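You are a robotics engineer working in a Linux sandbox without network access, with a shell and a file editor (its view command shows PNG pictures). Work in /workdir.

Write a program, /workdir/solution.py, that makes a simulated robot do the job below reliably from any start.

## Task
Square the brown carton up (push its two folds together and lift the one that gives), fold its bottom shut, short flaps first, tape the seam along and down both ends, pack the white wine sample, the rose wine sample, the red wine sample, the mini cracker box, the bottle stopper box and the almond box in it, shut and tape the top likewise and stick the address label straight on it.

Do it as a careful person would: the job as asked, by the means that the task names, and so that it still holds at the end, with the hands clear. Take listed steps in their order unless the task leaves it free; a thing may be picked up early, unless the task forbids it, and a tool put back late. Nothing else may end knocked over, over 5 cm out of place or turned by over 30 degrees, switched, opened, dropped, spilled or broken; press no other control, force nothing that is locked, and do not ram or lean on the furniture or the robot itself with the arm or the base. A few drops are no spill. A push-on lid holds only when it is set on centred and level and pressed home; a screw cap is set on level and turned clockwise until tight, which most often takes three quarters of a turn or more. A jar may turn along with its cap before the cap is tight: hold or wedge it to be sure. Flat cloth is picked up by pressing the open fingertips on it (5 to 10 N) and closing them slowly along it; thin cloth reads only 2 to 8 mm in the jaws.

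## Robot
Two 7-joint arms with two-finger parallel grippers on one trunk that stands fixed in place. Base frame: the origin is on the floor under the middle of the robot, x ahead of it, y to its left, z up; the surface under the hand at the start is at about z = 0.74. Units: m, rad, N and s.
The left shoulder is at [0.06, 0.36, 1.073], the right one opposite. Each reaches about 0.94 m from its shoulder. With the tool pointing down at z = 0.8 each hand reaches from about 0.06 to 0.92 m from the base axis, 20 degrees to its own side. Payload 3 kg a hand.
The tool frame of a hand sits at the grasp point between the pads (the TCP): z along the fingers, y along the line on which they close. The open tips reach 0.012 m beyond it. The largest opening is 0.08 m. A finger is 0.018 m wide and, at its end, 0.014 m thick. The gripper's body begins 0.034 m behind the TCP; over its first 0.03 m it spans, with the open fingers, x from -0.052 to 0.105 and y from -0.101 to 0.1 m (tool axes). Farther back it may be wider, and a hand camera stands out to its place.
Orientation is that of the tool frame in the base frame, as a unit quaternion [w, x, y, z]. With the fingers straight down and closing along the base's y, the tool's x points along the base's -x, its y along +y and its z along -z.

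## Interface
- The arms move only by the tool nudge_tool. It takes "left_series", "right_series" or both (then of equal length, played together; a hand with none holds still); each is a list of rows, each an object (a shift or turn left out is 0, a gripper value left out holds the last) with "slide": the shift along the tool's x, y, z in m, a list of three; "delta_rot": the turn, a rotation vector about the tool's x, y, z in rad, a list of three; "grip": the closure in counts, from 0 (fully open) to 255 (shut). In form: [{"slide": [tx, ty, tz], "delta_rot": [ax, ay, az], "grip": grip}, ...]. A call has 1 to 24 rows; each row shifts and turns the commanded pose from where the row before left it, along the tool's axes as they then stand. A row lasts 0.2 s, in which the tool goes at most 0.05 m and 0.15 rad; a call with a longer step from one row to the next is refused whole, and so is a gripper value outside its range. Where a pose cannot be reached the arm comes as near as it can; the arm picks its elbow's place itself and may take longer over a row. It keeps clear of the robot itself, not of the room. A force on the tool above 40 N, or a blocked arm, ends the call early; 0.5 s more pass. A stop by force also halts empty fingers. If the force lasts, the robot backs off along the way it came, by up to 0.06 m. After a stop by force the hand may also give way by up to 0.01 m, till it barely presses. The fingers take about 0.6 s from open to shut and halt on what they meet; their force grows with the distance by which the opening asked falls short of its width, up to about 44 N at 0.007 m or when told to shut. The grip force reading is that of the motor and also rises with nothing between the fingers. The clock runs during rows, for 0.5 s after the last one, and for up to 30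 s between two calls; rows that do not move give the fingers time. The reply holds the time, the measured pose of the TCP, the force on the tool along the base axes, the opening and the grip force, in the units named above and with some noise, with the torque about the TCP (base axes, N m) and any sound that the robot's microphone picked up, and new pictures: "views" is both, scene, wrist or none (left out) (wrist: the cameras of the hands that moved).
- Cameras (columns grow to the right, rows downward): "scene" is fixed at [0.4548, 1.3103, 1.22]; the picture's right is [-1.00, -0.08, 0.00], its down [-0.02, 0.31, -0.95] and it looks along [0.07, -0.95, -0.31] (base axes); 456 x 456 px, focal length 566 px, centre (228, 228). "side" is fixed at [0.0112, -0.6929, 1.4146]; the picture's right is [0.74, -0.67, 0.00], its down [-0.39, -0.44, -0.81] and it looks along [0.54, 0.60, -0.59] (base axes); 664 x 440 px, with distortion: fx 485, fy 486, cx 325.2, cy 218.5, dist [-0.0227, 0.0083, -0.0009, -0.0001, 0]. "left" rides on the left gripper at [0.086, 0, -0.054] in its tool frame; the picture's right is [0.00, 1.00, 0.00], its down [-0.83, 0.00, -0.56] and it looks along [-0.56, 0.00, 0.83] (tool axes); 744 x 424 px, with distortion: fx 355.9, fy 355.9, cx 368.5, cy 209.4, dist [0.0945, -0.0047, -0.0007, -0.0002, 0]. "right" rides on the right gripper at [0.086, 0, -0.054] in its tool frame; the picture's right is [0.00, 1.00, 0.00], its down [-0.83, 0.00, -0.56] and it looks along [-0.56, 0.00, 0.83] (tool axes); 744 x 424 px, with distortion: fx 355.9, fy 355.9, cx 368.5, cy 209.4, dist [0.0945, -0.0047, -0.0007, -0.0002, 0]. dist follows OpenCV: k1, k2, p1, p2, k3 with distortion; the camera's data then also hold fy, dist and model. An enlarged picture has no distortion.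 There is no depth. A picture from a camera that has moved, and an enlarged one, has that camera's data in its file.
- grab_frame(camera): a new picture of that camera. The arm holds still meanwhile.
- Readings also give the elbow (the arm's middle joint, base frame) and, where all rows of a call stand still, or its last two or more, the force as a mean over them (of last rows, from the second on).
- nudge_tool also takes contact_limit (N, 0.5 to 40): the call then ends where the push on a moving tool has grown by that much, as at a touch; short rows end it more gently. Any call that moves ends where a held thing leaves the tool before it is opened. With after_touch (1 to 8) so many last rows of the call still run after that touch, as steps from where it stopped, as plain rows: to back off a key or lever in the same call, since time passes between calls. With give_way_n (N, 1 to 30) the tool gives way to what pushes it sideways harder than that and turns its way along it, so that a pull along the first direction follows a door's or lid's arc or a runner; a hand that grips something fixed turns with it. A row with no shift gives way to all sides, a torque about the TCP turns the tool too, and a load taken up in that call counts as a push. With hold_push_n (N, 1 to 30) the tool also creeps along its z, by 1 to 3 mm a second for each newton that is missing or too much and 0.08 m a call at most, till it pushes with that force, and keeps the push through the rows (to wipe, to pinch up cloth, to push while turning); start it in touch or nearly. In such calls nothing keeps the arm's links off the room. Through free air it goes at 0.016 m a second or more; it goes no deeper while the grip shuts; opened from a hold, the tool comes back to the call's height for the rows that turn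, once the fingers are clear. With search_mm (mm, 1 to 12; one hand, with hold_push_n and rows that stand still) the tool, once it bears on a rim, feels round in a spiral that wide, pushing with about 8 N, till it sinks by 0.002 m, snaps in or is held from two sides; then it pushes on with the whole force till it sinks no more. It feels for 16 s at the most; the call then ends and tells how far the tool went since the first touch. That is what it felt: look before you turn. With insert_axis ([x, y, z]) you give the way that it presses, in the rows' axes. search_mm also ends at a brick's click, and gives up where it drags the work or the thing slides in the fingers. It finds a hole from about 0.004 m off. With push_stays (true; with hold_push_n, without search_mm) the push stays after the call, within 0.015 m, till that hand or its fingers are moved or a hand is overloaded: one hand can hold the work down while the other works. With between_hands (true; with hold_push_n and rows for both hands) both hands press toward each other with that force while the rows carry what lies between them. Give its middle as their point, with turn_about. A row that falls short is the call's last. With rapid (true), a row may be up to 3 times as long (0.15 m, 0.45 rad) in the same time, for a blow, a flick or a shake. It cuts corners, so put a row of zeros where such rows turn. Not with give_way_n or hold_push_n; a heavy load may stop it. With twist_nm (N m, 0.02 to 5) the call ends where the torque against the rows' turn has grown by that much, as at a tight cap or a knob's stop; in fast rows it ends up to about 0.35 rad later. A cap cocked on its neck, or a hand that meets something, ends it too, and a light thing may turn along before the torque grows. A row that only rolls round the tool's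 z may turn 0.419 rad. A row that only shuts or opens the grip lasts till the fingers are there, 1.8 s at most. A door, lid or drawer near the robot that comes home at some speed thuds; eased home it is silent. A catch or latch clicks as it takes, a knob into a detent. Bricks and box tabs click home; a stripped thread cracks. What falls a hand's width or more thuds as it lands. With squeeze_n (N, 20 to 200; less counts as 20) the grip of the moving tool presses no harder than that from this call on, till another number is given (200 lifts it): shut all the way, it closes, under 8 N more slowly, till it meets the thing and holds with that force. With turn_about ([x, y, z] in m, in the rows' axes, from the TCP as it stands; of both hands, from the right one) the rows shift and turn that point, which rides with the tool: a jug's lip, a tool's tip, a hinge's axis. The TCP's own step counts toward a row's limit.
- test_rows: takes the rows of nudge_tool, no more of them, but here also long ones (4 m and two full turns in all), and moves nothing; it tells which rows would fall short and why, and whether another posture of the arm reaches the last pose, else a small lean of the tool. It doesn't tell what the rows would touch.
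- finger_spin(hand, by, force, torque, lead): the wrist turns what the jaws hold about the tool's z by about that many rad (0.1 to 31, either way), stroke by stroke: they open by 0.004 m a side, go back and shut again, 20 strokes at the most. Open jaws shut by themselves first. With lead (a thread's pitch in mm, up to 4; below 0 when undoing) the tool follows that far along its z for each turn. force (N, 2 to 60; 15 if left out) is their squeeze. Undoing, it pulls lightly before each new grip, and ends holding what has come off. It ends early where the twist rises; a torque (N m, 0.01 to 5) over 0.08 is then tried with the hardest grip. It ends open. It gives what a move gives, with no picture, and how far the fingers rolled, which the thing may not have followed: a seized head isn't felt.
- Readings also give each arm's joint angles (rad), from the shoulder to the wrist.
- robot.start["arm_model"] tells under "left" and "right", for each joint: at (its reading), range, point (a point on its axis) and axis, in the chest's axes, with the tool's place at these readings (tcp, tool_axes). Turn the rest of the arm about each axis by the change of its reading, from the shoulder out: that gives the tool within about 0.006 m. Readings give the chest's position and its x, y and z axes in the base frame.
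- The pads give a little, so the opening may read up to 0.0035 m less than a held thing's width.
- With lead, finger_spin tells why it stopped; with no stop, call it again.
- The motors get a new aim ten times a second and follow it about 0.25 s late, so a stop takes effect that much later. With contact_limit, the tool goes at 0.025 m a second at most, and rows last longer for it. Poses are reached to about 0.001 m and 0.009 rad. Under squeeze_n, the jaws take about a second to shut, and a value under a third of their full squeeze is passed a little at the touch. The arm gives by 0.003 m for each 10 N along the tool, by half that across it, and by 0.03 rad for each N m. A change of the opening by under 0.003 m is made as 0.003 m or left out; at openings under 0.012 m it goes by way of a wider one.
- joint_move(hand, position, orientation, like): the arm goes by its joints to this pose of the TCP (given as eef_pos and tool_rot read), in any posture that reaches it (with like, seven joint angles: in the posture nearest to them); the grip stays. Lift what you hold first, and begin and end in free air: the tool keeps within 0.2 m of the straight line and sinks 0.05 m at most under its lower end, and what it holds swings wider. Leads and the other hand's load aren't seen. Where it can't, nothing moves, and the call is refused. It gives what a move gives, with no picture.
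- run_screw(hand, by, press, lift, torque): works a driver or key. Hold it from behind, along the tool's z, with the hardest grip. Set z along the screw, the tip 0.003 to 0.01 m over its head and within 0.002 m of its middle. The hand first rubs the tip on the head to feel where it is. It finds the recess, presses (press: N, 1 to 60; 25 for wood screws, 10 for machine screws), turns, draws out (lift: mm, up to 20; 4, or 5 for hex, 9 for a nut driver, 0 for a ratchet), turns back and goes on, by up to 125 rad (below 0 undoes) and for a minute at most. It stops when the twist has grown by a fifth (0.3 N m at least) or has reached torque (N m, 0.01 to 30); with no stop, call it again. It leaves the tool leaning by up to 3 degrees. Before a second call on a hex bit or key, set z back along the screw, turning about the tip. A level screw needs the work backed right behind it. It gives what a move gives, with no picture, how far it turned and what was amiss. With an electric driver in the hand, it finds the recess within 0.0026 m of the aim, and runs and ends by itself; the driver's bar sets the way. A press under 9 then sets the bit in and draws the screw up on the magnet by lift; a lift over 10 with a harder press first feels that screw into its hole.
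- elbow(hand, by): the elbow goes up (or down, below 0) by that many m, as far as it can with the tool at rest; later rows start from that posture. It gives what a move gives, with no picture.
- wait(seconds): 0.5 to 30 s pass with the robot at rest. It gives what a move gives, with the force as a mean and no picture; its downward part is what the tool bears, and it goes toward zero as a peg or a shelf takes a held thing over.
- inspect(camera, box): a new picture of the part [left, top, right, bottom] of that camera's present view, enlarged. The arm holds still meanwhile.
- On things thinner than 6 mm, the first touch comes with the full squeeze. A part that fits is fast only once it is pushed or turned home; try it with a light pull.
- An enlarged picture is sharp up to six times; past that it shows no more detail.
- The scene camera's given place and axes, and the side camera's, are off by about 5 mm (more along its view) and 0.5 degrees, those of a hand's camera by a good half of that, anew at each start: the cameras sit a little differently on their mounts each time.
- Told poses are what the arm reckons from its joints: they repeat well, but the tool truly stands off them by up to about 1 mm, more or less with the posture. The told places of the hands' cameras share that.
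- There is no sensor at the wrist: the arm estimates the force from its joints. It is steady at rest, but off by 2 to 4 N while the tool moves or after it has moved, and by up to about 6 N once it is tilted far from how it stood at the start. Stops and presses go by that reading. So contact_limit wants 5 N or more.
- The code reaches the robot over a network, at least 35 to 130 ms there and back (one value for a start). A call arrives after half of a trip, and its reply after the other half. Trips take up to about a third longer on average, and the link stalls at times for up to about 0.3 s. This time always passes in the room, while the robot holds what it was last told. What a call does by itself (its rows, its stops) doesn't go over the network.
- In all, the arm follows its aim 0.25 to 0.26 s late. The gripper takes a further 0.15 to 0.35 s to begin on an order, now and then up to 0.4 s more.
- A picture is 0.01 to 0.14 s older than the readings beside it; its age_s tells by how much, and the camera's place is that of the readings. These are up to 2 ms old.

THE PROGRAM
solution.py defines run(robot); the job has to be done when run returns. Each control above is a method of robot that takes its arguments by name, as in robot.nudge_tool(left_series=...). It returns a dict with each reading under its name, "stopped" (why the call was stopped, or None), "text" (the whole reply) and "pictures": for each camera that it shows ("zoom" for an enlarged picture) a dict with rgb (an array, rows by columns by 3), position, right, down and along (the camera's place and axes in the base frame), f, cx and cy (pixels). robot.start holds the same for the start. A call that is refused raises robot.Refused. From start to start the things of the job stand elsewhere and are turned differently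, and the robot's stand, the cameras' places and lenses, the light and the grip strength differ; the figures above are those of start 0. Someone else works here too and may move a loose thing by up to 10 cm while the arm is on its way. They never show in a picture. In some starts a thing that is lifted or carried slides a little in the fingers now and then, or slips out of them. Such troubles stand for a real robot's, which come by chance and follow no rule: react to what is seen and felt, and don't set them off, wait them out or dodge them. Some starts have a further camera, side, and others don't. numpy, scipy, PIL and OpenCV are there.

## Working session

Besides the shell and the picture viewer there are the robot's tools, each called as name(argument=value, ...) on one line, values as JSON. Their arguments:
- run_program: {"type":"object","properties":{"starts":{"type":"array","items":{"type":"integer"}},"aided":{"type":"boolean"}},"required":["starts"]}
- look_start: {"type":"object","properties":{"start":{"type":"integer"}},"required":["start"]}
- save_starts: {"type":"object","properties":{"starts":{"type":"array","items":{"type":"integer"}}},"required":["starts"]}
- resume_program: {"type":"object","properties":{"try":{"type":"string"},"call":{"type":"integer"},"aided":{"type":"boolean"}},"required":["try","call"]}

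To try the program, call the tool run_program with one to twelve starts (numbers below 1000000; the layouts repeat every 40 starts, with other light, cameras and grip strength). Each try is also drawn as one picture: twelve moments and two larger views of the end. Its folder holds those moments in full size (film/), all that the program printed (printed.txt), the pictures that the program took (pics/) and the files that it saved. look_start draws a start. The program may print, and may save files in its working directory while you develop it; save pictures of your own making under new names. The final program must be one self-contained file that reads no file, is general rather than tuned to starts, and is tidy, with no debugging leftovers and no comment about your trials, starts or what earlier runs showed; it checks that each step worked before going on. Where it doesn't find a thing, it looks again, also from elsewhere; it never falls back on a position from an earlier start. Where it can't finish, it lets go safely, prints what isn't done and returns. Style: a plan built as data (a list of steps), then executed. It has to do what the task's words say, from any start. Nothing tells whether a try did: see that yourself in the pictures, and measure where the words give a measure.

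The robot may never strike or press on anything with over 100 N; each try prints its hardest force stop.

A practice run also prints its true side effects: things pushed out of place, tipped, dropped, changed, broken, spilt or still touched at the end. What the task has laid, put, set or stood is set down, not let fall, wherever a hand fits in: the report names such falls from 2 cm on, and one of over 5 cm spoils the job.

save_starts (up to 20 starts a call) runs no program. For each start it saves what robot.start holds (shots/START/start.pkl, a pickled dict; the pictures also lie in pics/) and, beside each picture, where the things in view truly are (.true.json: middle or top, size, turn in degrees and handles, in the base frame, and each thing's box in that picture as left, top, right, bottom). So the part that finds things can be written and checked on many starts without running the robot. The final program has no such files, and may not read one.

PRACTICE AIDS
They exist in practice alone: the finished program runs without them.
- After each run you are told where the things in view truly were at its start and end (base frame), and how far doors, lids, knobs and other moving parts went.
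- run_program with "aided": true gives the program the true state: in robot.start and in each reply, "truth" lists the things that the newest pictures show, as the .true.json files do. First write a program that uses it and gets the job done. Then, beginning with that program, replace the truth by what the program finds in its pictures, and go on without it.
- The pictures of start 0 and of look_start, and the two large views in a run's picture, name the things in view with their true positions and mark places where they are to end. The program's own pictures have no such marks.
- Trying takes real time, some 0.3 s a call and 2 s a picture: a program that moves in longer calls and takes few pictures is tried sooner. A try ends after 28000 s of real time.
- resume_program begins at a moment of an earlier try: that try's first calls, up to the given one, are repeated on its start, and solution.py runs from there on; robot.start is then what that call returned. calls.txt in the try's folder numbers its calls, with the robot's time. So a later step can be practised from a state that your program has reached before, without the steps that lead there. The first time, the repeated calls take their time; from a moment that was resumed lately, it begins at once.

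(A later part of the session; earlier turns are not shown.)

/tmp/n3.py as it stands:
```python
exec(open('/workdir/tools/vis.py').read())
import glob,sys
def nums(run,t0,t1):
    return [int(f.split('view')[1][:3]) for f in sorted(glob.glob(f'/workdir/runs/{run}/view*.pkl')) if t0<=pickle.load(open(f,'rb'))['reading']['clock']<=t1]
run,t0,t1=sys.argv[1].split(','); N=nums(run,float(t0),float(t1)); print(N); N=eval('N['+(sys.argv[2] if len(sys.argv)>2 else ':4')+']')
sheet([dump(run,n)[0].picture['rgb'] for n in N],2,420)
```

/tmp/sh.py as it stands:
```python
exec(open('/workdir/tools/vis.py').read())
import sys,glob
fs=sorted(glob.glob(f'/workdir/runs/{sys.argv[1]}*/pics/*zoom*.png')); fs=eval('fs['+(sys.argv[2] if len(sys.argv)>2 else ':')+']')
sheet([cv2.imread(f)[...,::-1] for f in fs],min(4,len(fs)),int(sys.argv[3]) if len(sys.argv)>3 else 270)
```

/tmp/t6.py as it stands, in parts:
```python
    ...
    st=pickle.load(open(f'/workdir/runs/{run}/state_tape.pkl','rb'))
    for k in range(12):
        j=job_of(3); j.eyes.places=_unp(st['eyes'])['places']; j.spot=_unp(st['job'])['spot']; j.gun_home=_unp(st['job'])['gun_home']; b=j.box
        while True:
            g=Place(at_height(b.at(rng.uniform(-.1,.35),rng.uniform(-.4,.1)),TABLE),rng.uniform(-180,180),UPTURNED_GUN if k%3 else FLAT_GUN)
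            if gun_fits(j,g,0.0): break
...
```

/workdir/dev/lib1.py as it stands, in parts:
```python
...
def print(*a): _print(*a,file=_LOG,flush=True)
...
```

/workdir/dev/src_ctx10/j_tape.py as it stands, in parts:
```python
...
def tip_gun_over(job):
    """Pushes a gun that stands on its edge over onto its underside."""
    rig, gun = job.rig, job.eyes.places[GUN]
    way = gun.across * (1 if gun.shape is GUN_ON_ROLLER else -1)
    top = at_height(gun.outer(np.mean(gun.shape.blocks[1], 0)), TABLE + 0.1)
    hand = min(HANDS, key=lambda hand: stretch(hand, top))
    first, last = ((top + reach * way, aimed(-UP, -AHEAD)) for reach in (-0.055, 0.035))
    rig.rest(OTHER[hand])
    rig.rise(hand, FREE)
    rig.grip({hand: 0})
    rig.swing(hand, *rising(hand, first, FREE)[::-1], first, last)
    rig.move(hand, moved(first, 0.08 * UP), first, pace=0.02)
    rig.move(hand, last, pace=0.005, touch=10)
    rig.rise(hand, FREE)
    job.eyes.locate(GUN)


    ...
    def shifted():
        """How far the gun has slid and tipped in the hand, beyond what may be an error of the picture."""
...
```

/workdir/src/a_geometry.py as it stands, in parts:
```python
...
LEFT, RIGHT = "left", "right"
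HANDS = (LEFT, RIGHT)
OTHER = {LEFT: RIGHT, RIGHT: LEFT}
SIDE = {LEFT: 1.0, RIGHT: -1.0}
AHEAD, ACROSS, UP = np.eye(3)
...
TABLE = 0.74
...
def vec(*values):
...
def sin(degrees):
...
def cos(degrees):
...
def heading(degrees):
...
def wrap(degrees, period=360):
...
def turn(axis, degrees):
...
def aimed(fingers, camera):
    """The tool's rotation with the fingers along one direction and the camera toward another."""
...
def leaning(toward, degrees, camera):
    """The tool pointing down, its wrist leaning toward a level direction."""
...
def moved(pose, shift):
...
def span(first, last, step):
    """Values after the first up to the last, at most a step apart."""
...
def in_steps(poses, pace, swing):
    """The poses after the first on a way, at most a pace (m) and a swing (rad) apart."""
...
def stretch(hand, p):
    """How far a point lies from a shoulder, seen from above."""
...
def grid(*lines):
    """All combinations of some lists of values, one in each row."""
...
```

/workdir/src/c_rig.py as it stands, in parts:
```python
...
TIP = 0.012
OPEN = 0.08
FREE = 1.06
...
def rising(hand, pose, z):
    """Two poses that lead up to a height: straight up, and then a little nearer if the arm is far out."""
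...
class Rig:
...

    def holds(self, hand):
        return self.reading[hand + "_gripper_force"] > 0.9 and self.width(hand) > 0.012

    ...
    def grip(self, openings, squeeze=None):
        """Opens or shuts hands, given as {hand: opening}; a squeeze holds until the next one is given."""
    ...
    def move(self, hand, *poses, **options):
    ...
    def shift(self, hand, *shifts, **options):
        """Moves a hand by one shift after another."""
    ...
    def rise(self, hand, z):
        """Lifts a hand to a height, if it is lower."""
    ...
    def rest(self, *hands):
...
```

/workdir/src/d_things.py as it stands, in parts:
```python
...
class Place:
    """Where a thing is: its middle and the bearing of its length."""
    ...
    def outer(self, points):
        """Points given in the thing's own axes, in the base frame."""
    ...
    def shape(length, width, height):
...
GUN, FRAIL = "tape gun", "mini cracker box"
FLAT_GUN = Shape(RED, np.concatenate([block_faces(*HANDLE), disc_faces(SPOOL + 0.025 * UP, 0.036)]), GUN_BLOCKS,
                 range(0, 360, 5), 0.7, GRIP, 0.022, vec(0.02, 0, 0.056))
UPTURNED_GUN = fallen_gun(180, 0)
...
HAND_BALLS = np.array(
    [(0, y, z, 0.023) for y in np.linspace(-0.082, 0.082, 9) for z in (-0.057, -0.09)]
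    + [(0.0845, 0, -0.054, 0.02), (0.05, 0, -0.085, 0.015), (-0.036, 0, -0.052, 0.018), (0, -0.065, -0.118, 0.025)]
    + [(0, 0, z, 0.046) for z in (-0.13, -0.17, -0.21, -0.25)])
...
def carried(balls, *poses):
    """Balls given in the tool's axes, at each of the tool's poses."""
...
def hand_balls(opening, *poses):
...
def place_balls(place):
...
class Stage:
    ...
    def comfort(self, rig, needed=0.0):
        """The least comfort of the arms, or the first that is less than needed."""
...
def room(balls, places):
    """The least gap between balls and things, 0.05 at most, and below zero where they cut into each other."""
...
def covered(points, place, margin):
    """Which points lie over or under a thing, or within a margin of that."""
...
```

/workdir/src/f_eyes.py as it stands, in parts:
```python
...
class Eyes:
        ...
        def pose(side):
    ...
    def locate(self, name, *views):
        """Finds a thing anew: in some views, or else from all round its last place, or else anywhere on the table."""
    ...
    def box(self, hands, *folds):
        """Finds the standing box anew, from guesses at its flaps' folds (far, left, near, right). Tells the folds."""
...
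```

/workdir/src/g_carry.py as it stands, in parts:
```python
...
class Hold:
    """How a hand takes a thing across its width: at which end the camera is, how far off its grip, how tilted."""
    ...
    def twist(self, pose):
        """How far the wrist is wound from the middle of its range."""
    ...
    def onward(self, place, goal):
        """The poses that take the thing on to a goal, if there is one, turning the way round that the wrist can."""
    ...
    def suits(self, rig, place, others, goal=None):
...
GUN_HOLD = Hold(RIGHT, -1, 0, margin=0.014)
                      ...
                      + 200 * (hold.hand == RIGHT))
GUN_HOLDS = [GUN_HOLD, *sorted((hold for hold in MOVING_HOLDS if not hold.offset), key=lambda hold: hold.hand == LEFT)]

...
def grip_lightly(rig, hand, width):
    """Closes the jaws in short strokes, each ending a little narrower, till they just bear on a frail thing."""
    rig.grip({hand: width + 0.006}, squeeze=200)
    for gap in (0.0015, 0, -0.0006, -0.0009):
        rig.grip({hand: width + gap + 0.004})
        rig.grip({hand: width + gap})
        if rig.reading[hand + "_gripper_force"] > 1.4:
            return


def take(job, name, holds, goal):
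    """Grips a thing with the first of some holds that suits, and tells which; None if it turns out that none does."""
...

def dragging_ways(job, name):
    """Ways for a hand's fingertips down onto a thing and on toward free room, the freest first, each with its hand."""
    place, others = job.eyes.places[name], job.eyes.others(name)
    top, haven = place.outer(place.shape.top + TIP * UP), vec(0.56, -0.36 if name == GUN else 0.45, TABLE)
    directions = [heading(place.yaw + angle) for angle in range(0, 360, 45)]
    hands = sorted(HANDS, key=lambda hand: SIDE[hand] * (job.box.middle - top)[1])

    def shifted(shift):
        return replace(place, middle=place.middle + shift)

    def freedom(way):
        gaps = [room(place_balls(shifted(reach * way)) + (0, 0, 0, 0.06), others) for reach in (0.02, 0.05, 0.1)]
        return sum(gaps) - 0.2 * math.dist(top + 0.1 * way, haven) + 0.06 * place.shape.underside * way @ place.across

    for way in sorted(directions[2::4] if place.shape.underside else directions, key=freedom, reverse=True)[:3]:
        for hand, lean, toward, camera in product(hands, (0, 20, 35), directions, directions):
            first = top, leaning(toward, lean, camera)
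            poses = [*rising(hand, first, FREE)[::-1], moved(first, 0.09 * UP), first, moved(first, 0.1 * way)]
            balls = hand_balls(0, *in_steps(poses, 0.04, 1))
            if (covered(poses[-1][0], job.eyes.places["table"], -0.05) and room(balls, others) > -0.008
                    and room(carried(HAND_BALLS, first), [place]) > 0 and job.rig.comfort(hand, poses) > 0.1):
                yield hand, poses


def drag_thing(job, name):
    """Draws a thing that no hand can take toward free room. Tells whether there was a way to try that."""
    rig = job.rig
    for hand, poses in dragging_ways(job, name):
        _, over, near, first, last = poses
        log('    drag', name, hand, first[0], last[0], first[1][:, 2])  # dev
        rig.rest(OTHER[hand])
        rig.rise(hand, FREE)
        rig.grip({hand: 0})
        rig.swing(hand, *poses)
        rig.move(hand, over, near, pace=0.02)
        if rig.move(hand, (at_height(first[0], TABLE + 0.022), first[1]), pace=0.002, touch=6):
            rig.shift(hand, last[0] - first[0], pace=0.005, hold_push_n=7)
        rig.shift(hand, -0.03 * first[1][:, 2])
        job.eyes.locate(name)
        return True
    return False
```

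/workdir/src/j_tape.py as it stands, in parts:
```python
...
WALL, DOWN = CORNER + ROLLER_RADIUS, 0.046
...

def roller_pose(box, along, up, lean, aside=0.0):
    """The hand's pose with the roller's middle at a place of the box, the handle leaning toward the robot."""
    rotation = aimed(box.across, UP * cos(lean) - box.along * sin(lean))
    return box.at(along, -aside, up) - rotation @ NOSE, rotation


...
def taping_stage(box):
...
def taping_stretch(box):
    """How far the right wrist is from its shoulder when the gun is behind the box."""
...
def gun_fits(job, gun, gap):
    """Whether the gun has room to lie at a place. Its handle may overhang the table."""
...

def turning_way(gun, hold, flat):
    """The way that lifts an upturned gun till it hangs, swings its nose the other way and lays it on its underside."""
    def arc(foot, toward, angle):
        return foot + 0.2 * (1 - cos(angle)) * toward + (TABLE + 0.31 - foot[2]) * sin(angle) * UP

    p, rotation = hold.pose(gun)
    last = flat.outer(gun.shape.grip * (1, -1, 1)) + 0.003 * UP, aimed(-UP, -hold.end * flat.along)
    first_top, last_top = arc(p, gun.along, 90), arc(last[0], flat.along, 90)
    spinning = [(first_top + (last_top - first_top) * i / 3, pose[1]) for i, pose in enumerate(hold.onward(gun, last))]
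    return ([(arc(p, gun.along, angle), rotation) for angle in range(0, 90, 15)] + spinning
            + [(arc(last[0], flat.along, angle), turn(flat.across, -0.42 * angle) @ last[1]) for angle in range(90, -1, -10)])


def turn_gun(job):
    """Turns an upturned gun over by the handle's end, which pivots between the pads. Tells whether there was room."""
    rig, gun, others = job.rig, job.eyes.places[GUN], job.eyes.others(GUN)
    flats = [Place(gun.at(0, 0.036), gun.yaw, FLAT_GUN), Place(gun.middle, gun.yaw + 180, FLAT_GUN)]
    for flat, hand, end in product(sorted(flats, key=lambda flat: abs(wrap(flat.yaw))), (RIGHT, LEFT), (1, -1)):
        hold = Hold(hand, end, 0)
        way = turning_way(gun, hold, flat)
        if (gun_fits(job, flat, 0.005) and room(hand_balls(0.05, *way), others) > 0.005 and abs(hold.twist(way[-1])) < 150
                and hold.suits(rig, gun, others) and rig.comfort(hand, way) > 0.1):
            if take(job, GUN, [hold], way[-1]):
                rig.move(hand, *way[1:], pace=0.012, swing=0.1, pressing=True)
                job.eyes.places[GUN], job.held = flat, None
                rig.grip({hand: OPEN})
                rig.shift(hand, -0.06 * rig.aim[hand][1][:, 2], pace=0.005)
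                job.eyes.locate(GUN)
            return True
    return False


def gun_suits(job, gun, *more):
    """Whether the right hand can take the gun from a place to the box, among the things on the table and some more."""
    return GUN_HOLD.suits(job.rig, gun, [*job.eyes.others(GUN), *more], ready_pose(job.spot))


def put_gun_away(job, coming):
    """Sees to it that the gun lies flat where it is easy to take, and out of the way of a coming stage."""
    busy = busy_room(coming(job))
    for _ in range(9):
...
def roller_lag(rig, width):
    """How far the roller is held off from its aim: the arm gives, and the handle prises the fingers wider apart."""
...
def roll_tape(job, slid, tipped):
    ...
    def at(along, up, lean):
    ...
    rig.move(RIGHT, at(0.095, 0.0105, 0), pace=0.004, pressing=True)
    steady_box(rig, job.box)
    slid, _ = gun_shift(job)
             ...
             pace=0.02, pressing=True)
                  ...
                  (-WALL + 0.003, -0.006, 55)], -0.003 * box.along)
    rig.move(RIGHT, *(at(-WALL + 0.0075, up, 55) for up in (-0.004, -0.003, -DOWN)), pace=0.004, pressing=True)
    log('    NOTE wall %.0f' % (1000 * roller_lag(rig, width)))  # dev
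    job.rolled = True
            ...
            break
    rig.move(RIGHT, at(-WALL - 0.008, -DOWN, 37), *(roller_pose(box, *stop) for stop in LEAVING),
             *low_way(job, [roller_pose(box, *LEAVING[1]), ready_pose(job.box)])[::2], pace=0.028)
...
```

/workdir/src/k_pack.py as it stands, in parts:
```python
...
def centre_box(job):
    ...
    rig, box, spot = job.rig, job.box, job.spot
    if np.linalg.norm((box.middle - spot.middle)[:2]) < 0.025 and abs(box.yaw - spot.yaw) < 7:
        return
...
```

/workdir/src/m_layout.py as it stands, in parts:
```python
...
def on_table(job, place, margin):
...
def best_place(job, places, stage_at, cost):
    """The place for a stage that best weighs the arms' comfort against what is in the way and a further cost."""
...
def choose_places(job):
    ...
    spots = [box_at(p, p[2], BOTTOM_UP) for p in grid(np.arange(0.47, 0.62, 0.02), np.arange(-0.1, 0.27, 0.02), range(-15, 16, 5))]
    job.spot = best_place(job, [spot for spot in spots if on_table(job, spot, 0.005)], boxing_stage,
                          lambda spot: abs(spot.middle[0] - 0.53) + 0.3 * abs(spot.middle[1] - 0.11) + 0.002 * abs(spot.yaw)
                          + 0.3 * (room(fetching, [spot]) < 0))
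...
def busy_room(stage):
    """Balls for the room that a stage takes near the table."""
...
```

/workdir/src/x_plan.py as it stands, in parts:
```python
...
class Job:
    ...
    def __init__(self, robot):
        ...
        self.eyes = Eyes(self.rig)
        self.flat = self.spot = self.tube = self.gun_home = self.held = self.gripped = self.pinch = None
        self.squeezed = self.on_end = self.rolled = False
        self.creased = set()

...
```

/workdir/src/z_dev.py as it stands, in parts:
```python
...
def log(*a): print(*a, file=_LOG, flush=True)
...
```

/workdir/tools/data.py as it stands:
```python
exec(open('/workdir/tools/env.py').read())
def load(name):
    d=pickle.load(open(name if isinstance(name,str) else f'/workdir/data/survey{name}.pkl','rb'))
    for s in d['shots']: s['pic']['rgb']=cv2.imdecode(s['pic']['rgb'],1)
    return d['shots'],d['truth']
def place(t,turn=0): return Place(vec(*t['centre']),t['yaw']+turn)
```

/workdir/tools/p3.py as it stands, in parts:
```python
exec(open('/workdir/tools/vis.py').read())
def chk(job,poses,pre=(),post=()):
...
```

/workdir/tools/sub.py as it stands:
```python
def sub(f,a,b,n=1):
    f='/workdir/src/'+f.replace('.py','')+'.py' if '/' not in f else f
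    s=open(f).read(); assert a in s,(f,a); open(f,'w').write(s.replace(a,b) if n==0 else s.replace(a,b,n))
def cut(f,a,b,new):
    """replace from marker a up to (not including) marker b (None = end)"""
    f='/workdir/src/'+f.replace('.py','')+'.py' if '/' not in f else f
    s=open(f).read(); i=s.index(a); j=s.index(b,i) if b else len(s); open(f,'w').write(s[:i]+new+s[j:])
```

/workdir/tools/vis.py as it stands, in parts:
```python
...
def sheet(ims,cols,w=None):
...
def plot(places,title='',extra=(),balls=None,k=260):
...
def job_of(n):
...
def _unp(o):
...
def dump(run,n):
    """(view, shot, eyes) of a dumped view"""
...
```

```bash
cd /workdir; python3 - <<'E'
exec(open('tools/sub.py').read())
sub('k_pack','''    if np.linalg.norm((box.middle - spot.middle)[:2]) < 0.025 and abs(box.yaw - spot.yaw) < 7:''',
'''    if math.dist(box.middle[:2], spot.middle[:2]) < 0.025 and abs(box.yaw - spot.yaw) < 7 and taping_stretch(box) < 0.785:''')
sub('m_layout','''    job.spot = best_place(job, [spot for spot in spots if on_table(job, spot, 0.005)], boxing_stage,
''','''    spots = [spot for spot in spots if on_table(job, spot, 0.005) and taping_stretch(spot) < 0.775]
    job.spot = best_place(job, spots, boxing_stage,
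''')

# near wall
sub('c_rig','''    def holds(self, hand):
        return self.reading[hand + "_gripper_force"] > 0.9''','''    def squeeze(self, hand):
        return self.reading[hand + "_gripper_force"]

    def holds(self, hand):
        return self.squeeze(hand) > 0.9''')
sub('g_carry','if rig.reading[hand + "_gripper_force"] > 1.4','if rig.squeeze(hand) > 1.4')
cut('j_tape','    rig.move(RIGHT, *(at(-WALL + 0.0075, up, 55)','    rig.move(RIGHT, at(-WALL - 0.008, -DOWN, 37)','''    weak = np.interp(rig.squeeze(RIGHT), [21, 33], [1, 0])  # a weak grip keeps giving way, so the hand keeps following
    press, lean = 0.0075 + 0.0105 * weak, 55 + 5 * weak
    rig.move(RIGHT, *(at(-WALL + 0.007, up, 55) for up in (-0.004, -0.003)), at(-WALL + press, -DOWN, lean),
             pace=0.004, pressing=True)
    log('    NOTE wall %.0f w%.1f' % (1000 * roller_lag(rig, width), weak))  # dev
    job.rolled = True
    for first, last in ((lean, 37), (37, 31)):
        rig.move(RIGHT, *(at(-WALL + np.interp(a, [43, lean], [0.003, press]), -DOWN, a) for a in span(first, last, 2)),
                 pace=0.008, pressing=True)
        if "snap" in rig.reading["text"]:
            break
''')

# pendulum
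cut('j_tape','def turning_way','def gun_suits','''def turning_way(gun, hold, flat):
    """Three ways: they lift an upturned gun till it hangs, spin it and take it along, and lay it on its underside."""
    def arc(foot, advance, angle):
        return foot + (1 - cos(angle)) * advance + (TABLE + 0.31 - foot[2]) * sin(angle) * UP

    p, rotation = hold.pose(gun)
    last = flat.outer(gun.shape.grip * (1, -1, 1)) + 0.003 * UP, aimed(-UP, -hold.end * flat.along)
    laying = [(arc(last[0], 0.2 * flat.along, a), turn(flat.across, -0.42 * a) @ last[1]) for a in range(90, -1, -10)]
    advance = np.clip((laying[0][0] - p) @ gun.along, 0.1, 0.2) * gun.along
    lifting = [(arc(p, advance, a), rotation) for a in range(0, 91, 15)]
    tops = np.linspace(lifting[-1][0], laying[0][0], 4)
    return lifting, [(top, pose[1]) for top, pose in zip(tops, hold.onward(gun, last))], laying


def turning_ways(job, gun):
    """Holds, places and ways for turning an upturned gun over, the nearest places first."""
    others = job.eyes.others(GUN)
    holds = [hold for hold in PLAIN_HOLDS if hold.suits(job.rig, gun, others)]
    flats = [Place(gun.at(*p[:2]), gun.yaw + p[2], FLAT_GUN) for p in grid(*[np.linspace(-0.2, 0.2, 11)] * 2, range(0, 360, 30))]
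    flats.sort(key=lambda flat: math.dist(flat.at(0.065), gun.at(0.065)) + 0.001 * abs(wrap(flat.yaw)))
    for flat, hold in product(flats, holds):
        if all(0.38 < stretch(hold.hand, flat.at(along)) < 0.76 for along in (-0.135, 0.065)) and gun_fits(job, flat, 0.01):
            lifting, hanging, laying = turning_way(gun, hold, flat)
            way = lifting + hanging + laying
            balls = np.vstack([hand_balls(0.05, *way), carried(HANGING_BALLS, *hanging[1:])])
            if abs(hold.twist(way[-1])) < 150 and room(balls, others) > 0.001 and job.rig.comfort(hold.hand, way) > 0.1:
                yield hold, flat, way


def turn_gun(job):
    """Turns an upturned gun over by the handle's end, which pivots between the pads. Tells whether there was room."""
    rig = job.rig
    for hold, flat, way in turning_ways(job, job.eyes.places[GUN]):
        log('    NOTE turn', hold.hand, flat.middle[:2], '%.0f' % flat.yaw)  # dev
        if take(job, GUN, [hold], way[-1]):
            rig.move(hold.hand, *way[1:], pace=0.012, swing=0.1, pressing=True)
            job.eyes.places[GUN], job.held = flat, None
            rig.grip({hold.hand: OPEN})
            rig.shift(hold.hand, -0.06 * way[-1][1][:, 2], pace=0.005)
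            job.eyes.locate(GUN)
        return True
    return False


''')
sub('j_tape','''

def roller_pose(''','''HANGING_BALLS = np.array([(0, 0, 0.17, 0.07), (0, 0, 0.26, 0.05)])


def roller_pose(''')
sub('g_carry','GUN_HOLDS = [GUN_HOLD,','PLAIN_HOLDS = [Hold(hand, end, 0) for hand in (RIGHT, LEFT) for end in (1, -1)]\nGUN_HOLDS = [GUN_HOLD,')
cut('g_carry','    def freedom(way):','        for hand, lean, toward','''    def freedom(way):
        gaps = [room(place_balls(shifted(reach * way)) + (0, 0, 0, 0.06), others) for reach in (0.02, 0.05, 0.1)]
        tried = sum(math.dist(top + 0.1 * way, point) < 0.035 for point in job.dragged)
        handy = min(gaps) > -0.06 and place.shape.width > 0 and not place.shape.underside and any(
            hold.suits(job.rig, shifted(0.09 * way), others) for hold in PLAIN_HOLDS)
        return (sum(gaps) - 0.2 * math.dist(top + 0.1 * way, haven) + 0.06 * place.shape.underside * way @ place.across
                + 0.08 * handy - 0.04 * tried)

    for way in sorted(directions[2::4] if place.shape.underside else directions, key=freedom, reverse=True)[:4]:
''')
sub('g_carry','(0, 20, 35), directions','(0, 20, 35, 45), directions')
sub('g_carry','''        rig.rest(OTHER[hand])
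        rig.rise(hand, FREE)
        rig.grip({hand: 0})''','''        job.dragged += first[0], last[0]
        rig.rest(OTHER[hand])
        rig.rise(hand, FREE)
        rig.grip({hand: 0})''')
sub('g_carry','hold_push_n=7)','hold_push_n=-7 * first[1][2, 2])')
sub('x_plan','self.creased = set()','self.creased, self.dragged = set(), []')
E
grep -n -B3 -A3 '^HANGING' src/j_tape.py | cut -c1-80
(timeout 560 python3 /tmp/t6.py 0 079_start43 079_start27 > /tmp/o1 2>&1 &  timeout 560 python3 /tmp/t6.py 1 079_start14 079_start47 > /tmp/o2 2>&1; wait); cat /tmp/o1 /tmp/o2
```

```text
8-LEAVING = (-WALL - 0.025, -DOWN, 38), (-WALL - 0.035, -0.035, 35, 0.15)
9-GUN_BALLS = np.array([(*IN_HAND @ (vec(x, y, 0.029) - GRIP), radius) for x, y,
10-                      ((0.036, 0.009, 0.058), (0.125, -0.036, 0.036), (-0.14,
11:HANGING_BALLS = np.array([(0, 0, 0.17, 0.07), (0, 0, 0.26, 0.05)])
12-
13-
14-def roller_pose(box, along, up, lean, aside=0.0):
43 [ 0.71 -0.07] -165: ready 0s
43 [ 0.8  -0.19] 83: drag drag drag drag drag drag drag STUCK 135s
43 [0.56 0.02] -170: drag turnr ready 1s
43 [ 0.7  -0.01] 179: ready 0s
43 [ 0.73 -0.01] -131: drag turnl ready 1s
43 [0.75 0.06] -68: drag drag turnr ready 4s
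43 [ 0.69 -0.03] -39: ready 0s
43 [ 0.82 -0.09] 44: turnr ready 0s
43 [ 0.57 -0.12] -18: turnr ready 0s
43 [ 0.78 -0.09] -161: mover ready 1s
43 [ 0.6 -0.1] -147: turnl ready 0s
43 [ 0.68 -0.05] 62: turnl ready 0s
27 [ 0.83 -0.28] 82: mover ready 0s
27 [0.92 0.14] -175: STUCK 62s
27 [ 0.82 -0.09] -96: drag drag turnr ready 1s
27 [ 0.6  -0.07] 168: drag ready 0s
27 [ 0.68 -0.17] -93: drag turnr ready 1s
27 [ 0.82 -0.05] -76: drag drag turnr ready 5s
27 [ 0.72 -0.17] 73: ready 0s
27 [ 0.47 -0.07] -25: drag turnl ready 2s
27 [ 0.57 -0.14] 131: turnr ready 0s
27 [0.88 0.07] 60: STUCK 53s
27 [0.92 0.12] 89: STUCK 66s
27 [ 0.81 -0.2 ] -129: drag drag turnr ready 1s
14 [ 0.87 -0.01] -28: mover ready 1s
14 [ 0.65 -0.09] -35: turnr ready 0s
14 [ 0.54 -0.02] 90: turnr mover ready 0s
14 [ 0.68 -0.1 ] 44: ready 0s
14 [ 0.71 -0.03] 122: drag turnr ready 1s
14 [ 0.8  -0.07] 109: drag drag drag STUCK 167s
14 [ 0.57 -0.15] 52: ready 0s
14 [0.78 0.26] -79: drag drag drag drag drag drag drag drag drag 78s
14 [ 0.88 -0.09] -6: drag drag turnr ready 46s
14 [ 0.82 -0.13] 117: drag drag ready 12s
14 [0.84 0.15] 112: drag drag drag drag drag STUCK 182s
14 [ 0.89 -0.04] -88: drag drag drag drag drag drag drag turnl ready 71s
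47 [ 0.46 -0.11] 95: ready 0s
47 [ 0.48 -0.13] -78: turnr ready 0s
```

```bash
cd /workdir; cat > /tmp/t7.py <<'E'
exec(open('/workdir/tools/vis.py').read())
import sys
ims=[]
C=[('43',.8,-.19,83),('27',.92,.14,-175),('27',.88,.07,60),('14',.8,-.07,109),('14',.78,.26,-79),('14',.84,.15,112)]
for run,x,y,a in C[int(sys.argv[1])::2]:
    st=pickle.load(open(f'/workdir/runs/079_start{run}/state_tape.pkl','rb'))
    j=job_of(3); j.eyes.places=_unp(st['eyes'])['places']; j.spot=_unp(st['job'])['spot']; j.gun_home=_unp(st['job'])['gun_home']; b=j.box
    g=Place(vec(x,y,TABLE),a,UPTURNED_GUN); G=[g]
    s='%s %s %.0f:'%(run,g.middle[:2].round(2),g.yaw); t=time.time(); busy=busy_room(taping_stage(b))
    for i in range(int(sys.argv[2])):
        j.eyes.places[GUN]=g
        w=next(turning_ways(j,g),None)
        if w: s+=' turn'+w[0].hand[0]; break
        w=next(dragging_ways(j,GUN),None)
        if not w: s+=' STUCK'; break
        j.dragged+=w[1][-2][0],w[1][-1][0]; g=replace(g,middle=g.middle+.92*(w[1][-1][0]-w[1][-2][0])); s+=' %s'%g.middle[:2].round(2)+'!'*int(room(place_balls(g),j.eyes.others(GUN))<-.005); G.append(g)
    print(s,'%.0fs'%(time.time()-t),flush=True); j.eyes.places[GUN]=G[0]
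    ims.append(plot(j.eyes.places,run,k=220)[:,20:-20])
pickle.dump(ims,open('/tmp/im%s.pkl'%sys.argv[1],'wb'))
E
(python3 /tmp/t7.py 0 4 & python3 /tmp/t7.py 1 4; wait); python3 - <<'E'
exec(open('/workdir/tools/vis.py').read())
sheet(sum((pickle.load(open('/tmp/im%d.pkl'%i,'rb')) for i in (0,1)),[]),3)
E
```

```text
43 [ 0.8  -0.19] 83: [ 0.89 -0.2 ] [ 0.88 -0.29] [ 0.87 -0.38] [ 0.93 -0.46] 48s
27 [0.92 0.14] -175: STUCK 65s
27 [0.88 0.07] 60: STUCK 62s
14 [0.78 0.26] -79: [0.8  0.17] [0.82 0.08] [ 0.83 -0.01] [0.82 0.08] 25s
14 [ 0.8  -0.07] 109: [ 0.88 -0.11] [ 0.91 -0.2 ] [ 0.94 -0.28] STUCK 161s
14 [0.84 0.15] 112: [0.87 0.06] [ 0.84 -0.02] [ 0.87 -0.11] [ 0.91 -0.19] 63s
```

View /workdir/view/a.png

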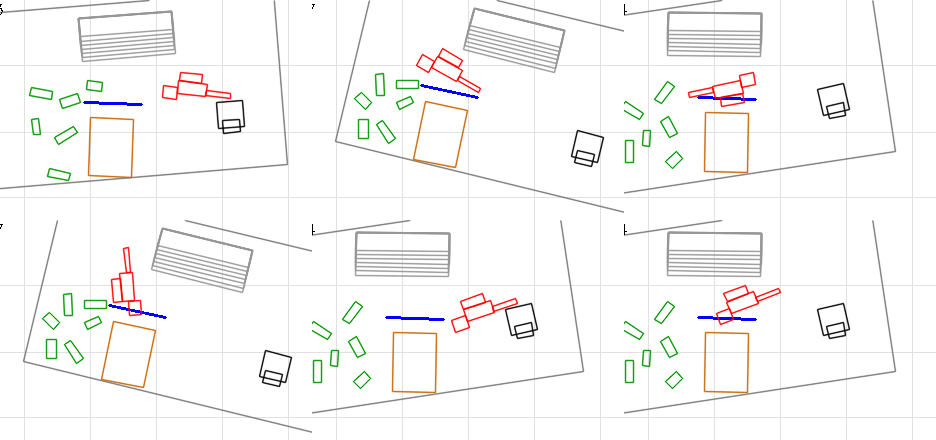

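```bash
cd /workdir; python3 - <<'E'
exec(open('tools/sub.py').read())
cut('g_carry','def dragging_ways','def drag_thing','''def dragging_ways(job, name):
    """Ways for a hand's fingertips down onto a thing and on toward free room, the best first, each with its hand."""
    place, others = job.eyes.places[name], job.eyes.others(name)
    top, underside = place.outer(place.shape.top + TIP * UP), place.shape.underside
    haven = job.gun_home.middle if name == GUN else vec(0.56, 0.45, TABLE)
    directions = [heading(place.yaw + angle) for angle in range(0, 360, 45)]
    shifts = [0.1 * way for way in directions[2::4]] if underside else [r * way for r in (0.1, 0.05) for way in directions]
    hands = sorted(HANDS, key=lambda hand: SIDE[hand] * (job.box.middle - top)[1])

    def merit(shift):
        stops = [replace(place, middle=place.middle + share * shift) for share in (0.3, 0.6, 0.9)]
        gaps = [room(place_balls(stop), others) for stop in stops]
        handy = place.shape.width and not underside and any(hold.suits(job.rig, stops[-1], others) for hold in PLAIN_HOLDS)
        tried = sum(math.dist(top + shift, point) < 0.025 for point in job.dragged)
        return (gaps[-1] + 3 * np.minimum(gaps, 0).sum() - 0.6 * math.dist(top + shift, haven) + 0.08 * handy - 0.04 * tried
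                + 0.4 * underside * shift @ place.across)

    for shift in sorted(shifts, key=merit, reverse=True)[:5]:
        for hand, lean, toward, camera in product(hands, (0, 20, 35, 45), directions, directions):
            first = top, leaning(toward, lean, camera)
            if (lean or toward is directions[0]) and stretch(hand, top - 0.207 * first[1][:, 2]) < 0.82:
                poses = [*rising(hand, first, FREE)[::-1], moved(first, 0.09 * UP), first, moved(first, shift)]
                if (covered(poses[-1][0], job.eyes.places["table"], -0.05) and room(carried(HAND_BALLS, first), [place]) > 0
                        and room(hand_balls(0, *in_steps(poses, 0.04, 1)), others) > -0.008 and job.rig.comfort(hand, poses) > 0.1):
                    yield hand, poses


''')
E
sed -i 's/rng.uniform(-.1,.35)/rng.uniform(-.1,.28)/; s/range(12)/range(14)/' /tmp/t6.py
(timeout 560 python3 /tmp/t6.py 0 079_start43 079_start27 079_start9 > /tmp/o1 2>&1 &  timeout 560 python3 /tmp/t6.py 1 079_start14 079_start47 079_start29 > /tmp/o2 2>&1; wait); cat /tmp/o1 /tmp/o2 | wc -l; cat /tmp/o1 /tmp/o2 | grep -E 'drag.*drag.*drag|STUCK|!|Err'; cat /tmp/p3.py /tmp/all.sh
```

```text
84
43 [0.74 0.04] -96: drag drag drag turnr ready 13s
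43 [0.73 0.08] -76: drag drag drag turnr ready 7s
9 [0.74 0.04] -100: drag drag drag drag! drag turnr ready 6s
9 [ 0.78 -0.06] -94: drag drag drag drag drag drag turnr ready 11s
14 [ 0.82 -0.04] -88: drag drag drag drag turnl movel ready 23s
14 [0.82 0.23] 105: drag drag drag! drag drag drag drag drag drag 15s
29 [ 0.78 -0.04] -172: drag drag drag drag drag drag drag drag drag 21s
29 [0.78 0.01] -150: drag drag drag drag drag drag drag drag drag 17s
29 [0.8  0.11] -138: drag drag drag drag turnl ready 6s
exec(open('/workdir/tools/vis.py').read())
def chk(job,poses,pre=(),post=()):
    w=low_way(job,poses); h=job.held[1].hand; c=job.rig.comfort(h,[*pre,*w[::3],w[-1],*post])
    return '^%d'%(100*(max(p[0][2] for p in w)-TABLE))+('' if c>.2 else '(c%.2f)'%c)
def take(job,name,holds,goal):
    h=first_hold(job,name,holds,goal); job.held=h and (name,h)
    if not h: out.append('NOTAKE')
    return h
def put_at(job,place):
    name,h=job.held; now=h.pose(job.eyes.places[name])
    out.append(name[:3]+('' if h.pitch==h.roll==0 else '/%d/%d'%(h.pitch,h.roll))+'R'*(h.hand==RIGHT)+chk(job,[now,*replace(h,roll=0).onward(place,now)[::-1]])); job.eyes.places[name]=place
def tape(j,coming):
    put_gun_away(j,lambda j:taping_stage(j.box)); g=P[GUN]; j.held=GUN,GUN_HOLD; st=taping_stage(j.box).ways[0][2]
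    a=chk(j,[GUN_HOLD.pose(g),*GUN_HOLD.onward(g,ready_pose(j.box))],post=st); p=gun_parking(j,busy_room(coming(j)))
    if not p: out.append('NOPARK'); p=g
    out.append('| G'+a+chk(j,GUN_HOLD.onward(p,ready_pose(j.box))[::-1],pre=st)+'m'*int(np.linalg.norm(p.middle-g.middle)>0)); P[GUN]=p; put_gun_away(j,coming)
for n in eval(sys.argv[1]):
    j=job_of(n); t0=time.time(); LOG.clear(); out=[]; P=j.eyes.places; j.gun_home=P[GUN]
    try:
        make_room(j); out[:0]=['%.2f %.2f %.0f'%(*l[1][0],l[1][1]) for l in LOG if 'best' in l[0]]
        b=j.box; k=0
        while k<6:
            w=[b]+drag_way(b,j.flat,j.crowding); m=len(dragging_points(w)[LEFT]); k+=1; b=w[m-1]
            if m==len(w): break
        out.append('d%d'%k)
        P['carton']=j.spot; tape(j,box_work)
        P['carton']=box_at(j.spot.middle,j.spot.yaw,UPRIGHT)
        for i in ITEMS:
            if h:=take(j,i.name,PACKING_HOLDS,packing_goal(j.box)):
                s=chk(j,[h.pose(P[i.name]),*h.onward(P[i.name],packing_goal(j.box))])
                if 'c' in s: out.append(i.name[:3]+s)
            del P[i.name]
        tape(j,label_work)
        s=label_work(j); out.append('lab %d c%.2f'%(peeling_skew(j.rig,P['label']),s.comfort(j.rig,-9)))
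    except Trouble as t: out.append(t)
    print(n,'%.0fs'%(time.time()-t0),*out,flush=True)
export OMP_NUM_THREADS=1 OPENBLAS_NUM_THREADS=1; python3 $1 "range(15)" > /tmp/o1 2>&1 & python3 $1 "range(15,30)" > /tmp/o2 2>&1; wait; cat /tmp/o1 /tmp/o2
```

```bash
cd /workdir; python3 - <<'E'
exec(open('tools/sub.py').read())
sub('g_carry','haven = job.gun_home.middle if name == GUN else vec(0.56, 0.45, TABLE)','haven = vec(0.55, job.gun_home.middle[1] if name == GUN else 0.45, TABLE)')
E
(timeout 280 python3 /tmp/t6.py 0 079_start43 079_start27 079_start9 > /tmp/o1 2>&1 &  timeout 280 python3 /tmp/t6.py 1 079_start14 079_start47 079_start29 > /tmp/o2 2>&1; wait); cat /tmp/o1 /tmp/o2 | wc -l; cat /tmp/o1 /tmp/o2 | grep -E 'drag.*drag.*drag|STUCK|!|Err'
```

```text
84
43 [0.74 0.04] -96: drag drag drag drag turnr ready 24s
43 [0.73 0.08] -76: drag drag drag turnr ready 8s
9 [0.74 0.04] -100: drag drag drag drag drag turnr ready 3s
9 [ 0.78 -0.06] -94: drag drag drag drag drag turnr ready 4s
14 [ 0.82 -0.04] -88: drag drag drag drag turnl ready 19s
29 [0.8  0.11] -138: drag drag drag turnr ready 5s
```

```bash
cd /workdir; sh /tmp/all.sh /tmp/p3.py | cut -c1-170
```

```text
0 8s 0.53 0.16 0 0.60 0.08 -70 whi^8 ros^8 d1 | G^25^25 | G^25^25 lab 0 c0.45
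1 23s 0.53 0.16 0 0.58 -0.02 -100 whi^7 ros^8 red^8 min^8 d1 | G^25(c0.20)^25 | G^25^25 lab 0 c0.45
2 12s 0.55 0.16 -5 0.56 0.04 -100 bot/-30/0^8 alm/0/-15^8 d1 | G^25^25 | G^25^25 lab 0 c0.45
3 9s 0.53 0.20 0 0.56 0.10 -80 tapR^9 d1 | G^25^25m | G^25^25 lab 0 c0.45
4 14s 0.55 0.16 0 0.60 -0.02 -80 whi^8 red^9 alm^7 d1 | G^25^25 | G^25^25 lab 20 c0.35
5 12s 0.57 0.16 0 0.58 0.10 -80 red/-15/-15^8 d1 | G^25^25 | G^25^25 lab 0 c0.45
6 19s 0.55 0.16 0 0.56 0.04 -90 whi^9 ros/15/0^8 min^8 d1 | G^25^25 | G^25^25 lab 0 c0.45
7 19s 0.55 0.16 0 0.58 -0.04 -100 whi^8 ros/15/-15^8 red^8 bot^7 d1 | G^25^25 | G^25^25 lab 0 c0.45
8 10s 0.53 0.16 0 0.50 0.12 -80 whi^8(c0.18) min^8 d1 | G^25^25 ros^25(c0.16) | G^25^25 lab 0 c0.45
9 11s 0.53 0.16 0 0.50 0.12 -80 whi^9 ros/-15/0^8(c0.13) d2 | G^25^25 | G^25^25 lab 0 c0.26
10 13s 0.55 0.16 0 0.62 0.10 -70 d1 | G^25^25 | G^25^25 lab 0 c0.45
11 13s 0.53 0.16 0 0.58 0.02 -100 whi^8 ros^7 bot^8 d1 | G^25^25 | G^25^25 lab 0 c0.45
12 26s 0.53 0.16 0 0.58 -0.02 -90 whi^7 ros^8 min^7 bot^7 alm^8 d3 | G^25^25 | G^25^25 lab 20 c0.30
13 20s 0.57 0.14 0 0.58 0.02 -90 ros^7 bot/0/-15^8 alm^8 d1 | G^25^25 | G^25^25 lab 0 c0.45
14 7s 0.55 0.26 -5 0.58 0.04 -80 tapR^14 d2 | G^25(c0.20)^25m | G^25^25 lab 0 c0.45
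15 11s 0.57 0.16 0 0.58 0.10 -80 whi^8 min^8 d1 | G^25^25 | G^25^25 lab 20 c0.45
16 19s 0.53 0.16 0 0.58 0.04 -70 whi^8 min/-15/0^7(c0.17) bot^8 d1 | G^25^25 | G^25^25 lab 0 c0.45
17 9s 0.55 0.16 0 0.58 0.06 -90 whi^8 min^8 d1 | G^25^25 | G^25^25 lab 0 c0.45
18 10s 0.57 0.12 -5 0.58 -0.02 -90 whi^8 red^7 alm^8 d1 | G^25(c0.19)^25 | G^25^25 lab 0 c0.45
19 9s 0.53 0.16 0 0.58 0.12 -70 ros^8 d1 | G^25(c0.17)^25 | G^25^25 lab 0 c0.45
20 18s 0.59 0.12 -5 0.58 -0.06 -90 red/-15/0^7 min^8 bot^7 d1 | G^25^25 | G^25^25 lab 0 c0.45
21 11s 0.61 0.16 -10 0.62 0.02 -90 whi^8 ros^8 red^9 tapR^9 d1 | G^25^25m | G^25^25 lab 0 c0.45
22 10s 0.53 0.16 0 0.50 0.14 -80 whi^9 ros^8 alm^8 d1 | G^25^25 | G^25^25 lab 0 c0.45
23 12s 0.53 0.16 0 0.50 0.06 -90 whi^8 red^8 d1 | G^25^25 | G^25^25 lab 0 c0.45
24 6s 0.51 0.22 0 0.58 0.12 -70 tapR^9 d1 | G^25^25m | G^25^25 lab 0 c0.45
25 19s 0.59 0.12 -5 0.60 0.00 -90 whi^7 redR^7 red^8 ros^9 bot^7 d1 | G^25^25 | G^25^25 lab 0 c0.45
26 8s 0.57 0.16 0 0.60 0.04 -80 red/0/-15^8 bot^8 d1 | G^25^25 | G^25^25 lab 35 c0.33
27 26s 0.59 0.12 -10 0.58 0.02 -100 ros^8 red/-45/-27^8 min^8 alm^8 d1 | G^25^25 | G^25^25 lab 0 c0.45
28 19s 0.53 0.16 0 0.62 0.00 -90 ros^8 min^8 bot^7 d2 | G^25^25 | G^25^25 lab 0 c0.45
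29 9s 0.55 0.20 0 0.60 0.02 -80 whi^8 tapR^14 d2 | G^25^25m | G^25^25 lab 0 c0.45
```

```bash
cd /workdir; cp /tmp/t6.py /tmp/p3.py /tmp/all.sh /tmp/n2.py /tmp/n3.py /tmp/sh.py tools/; rm -rf dev/src_ctx11; cp -r src dev/src_ctx11; python3 tools/build.py
```

```text
(no output)
```

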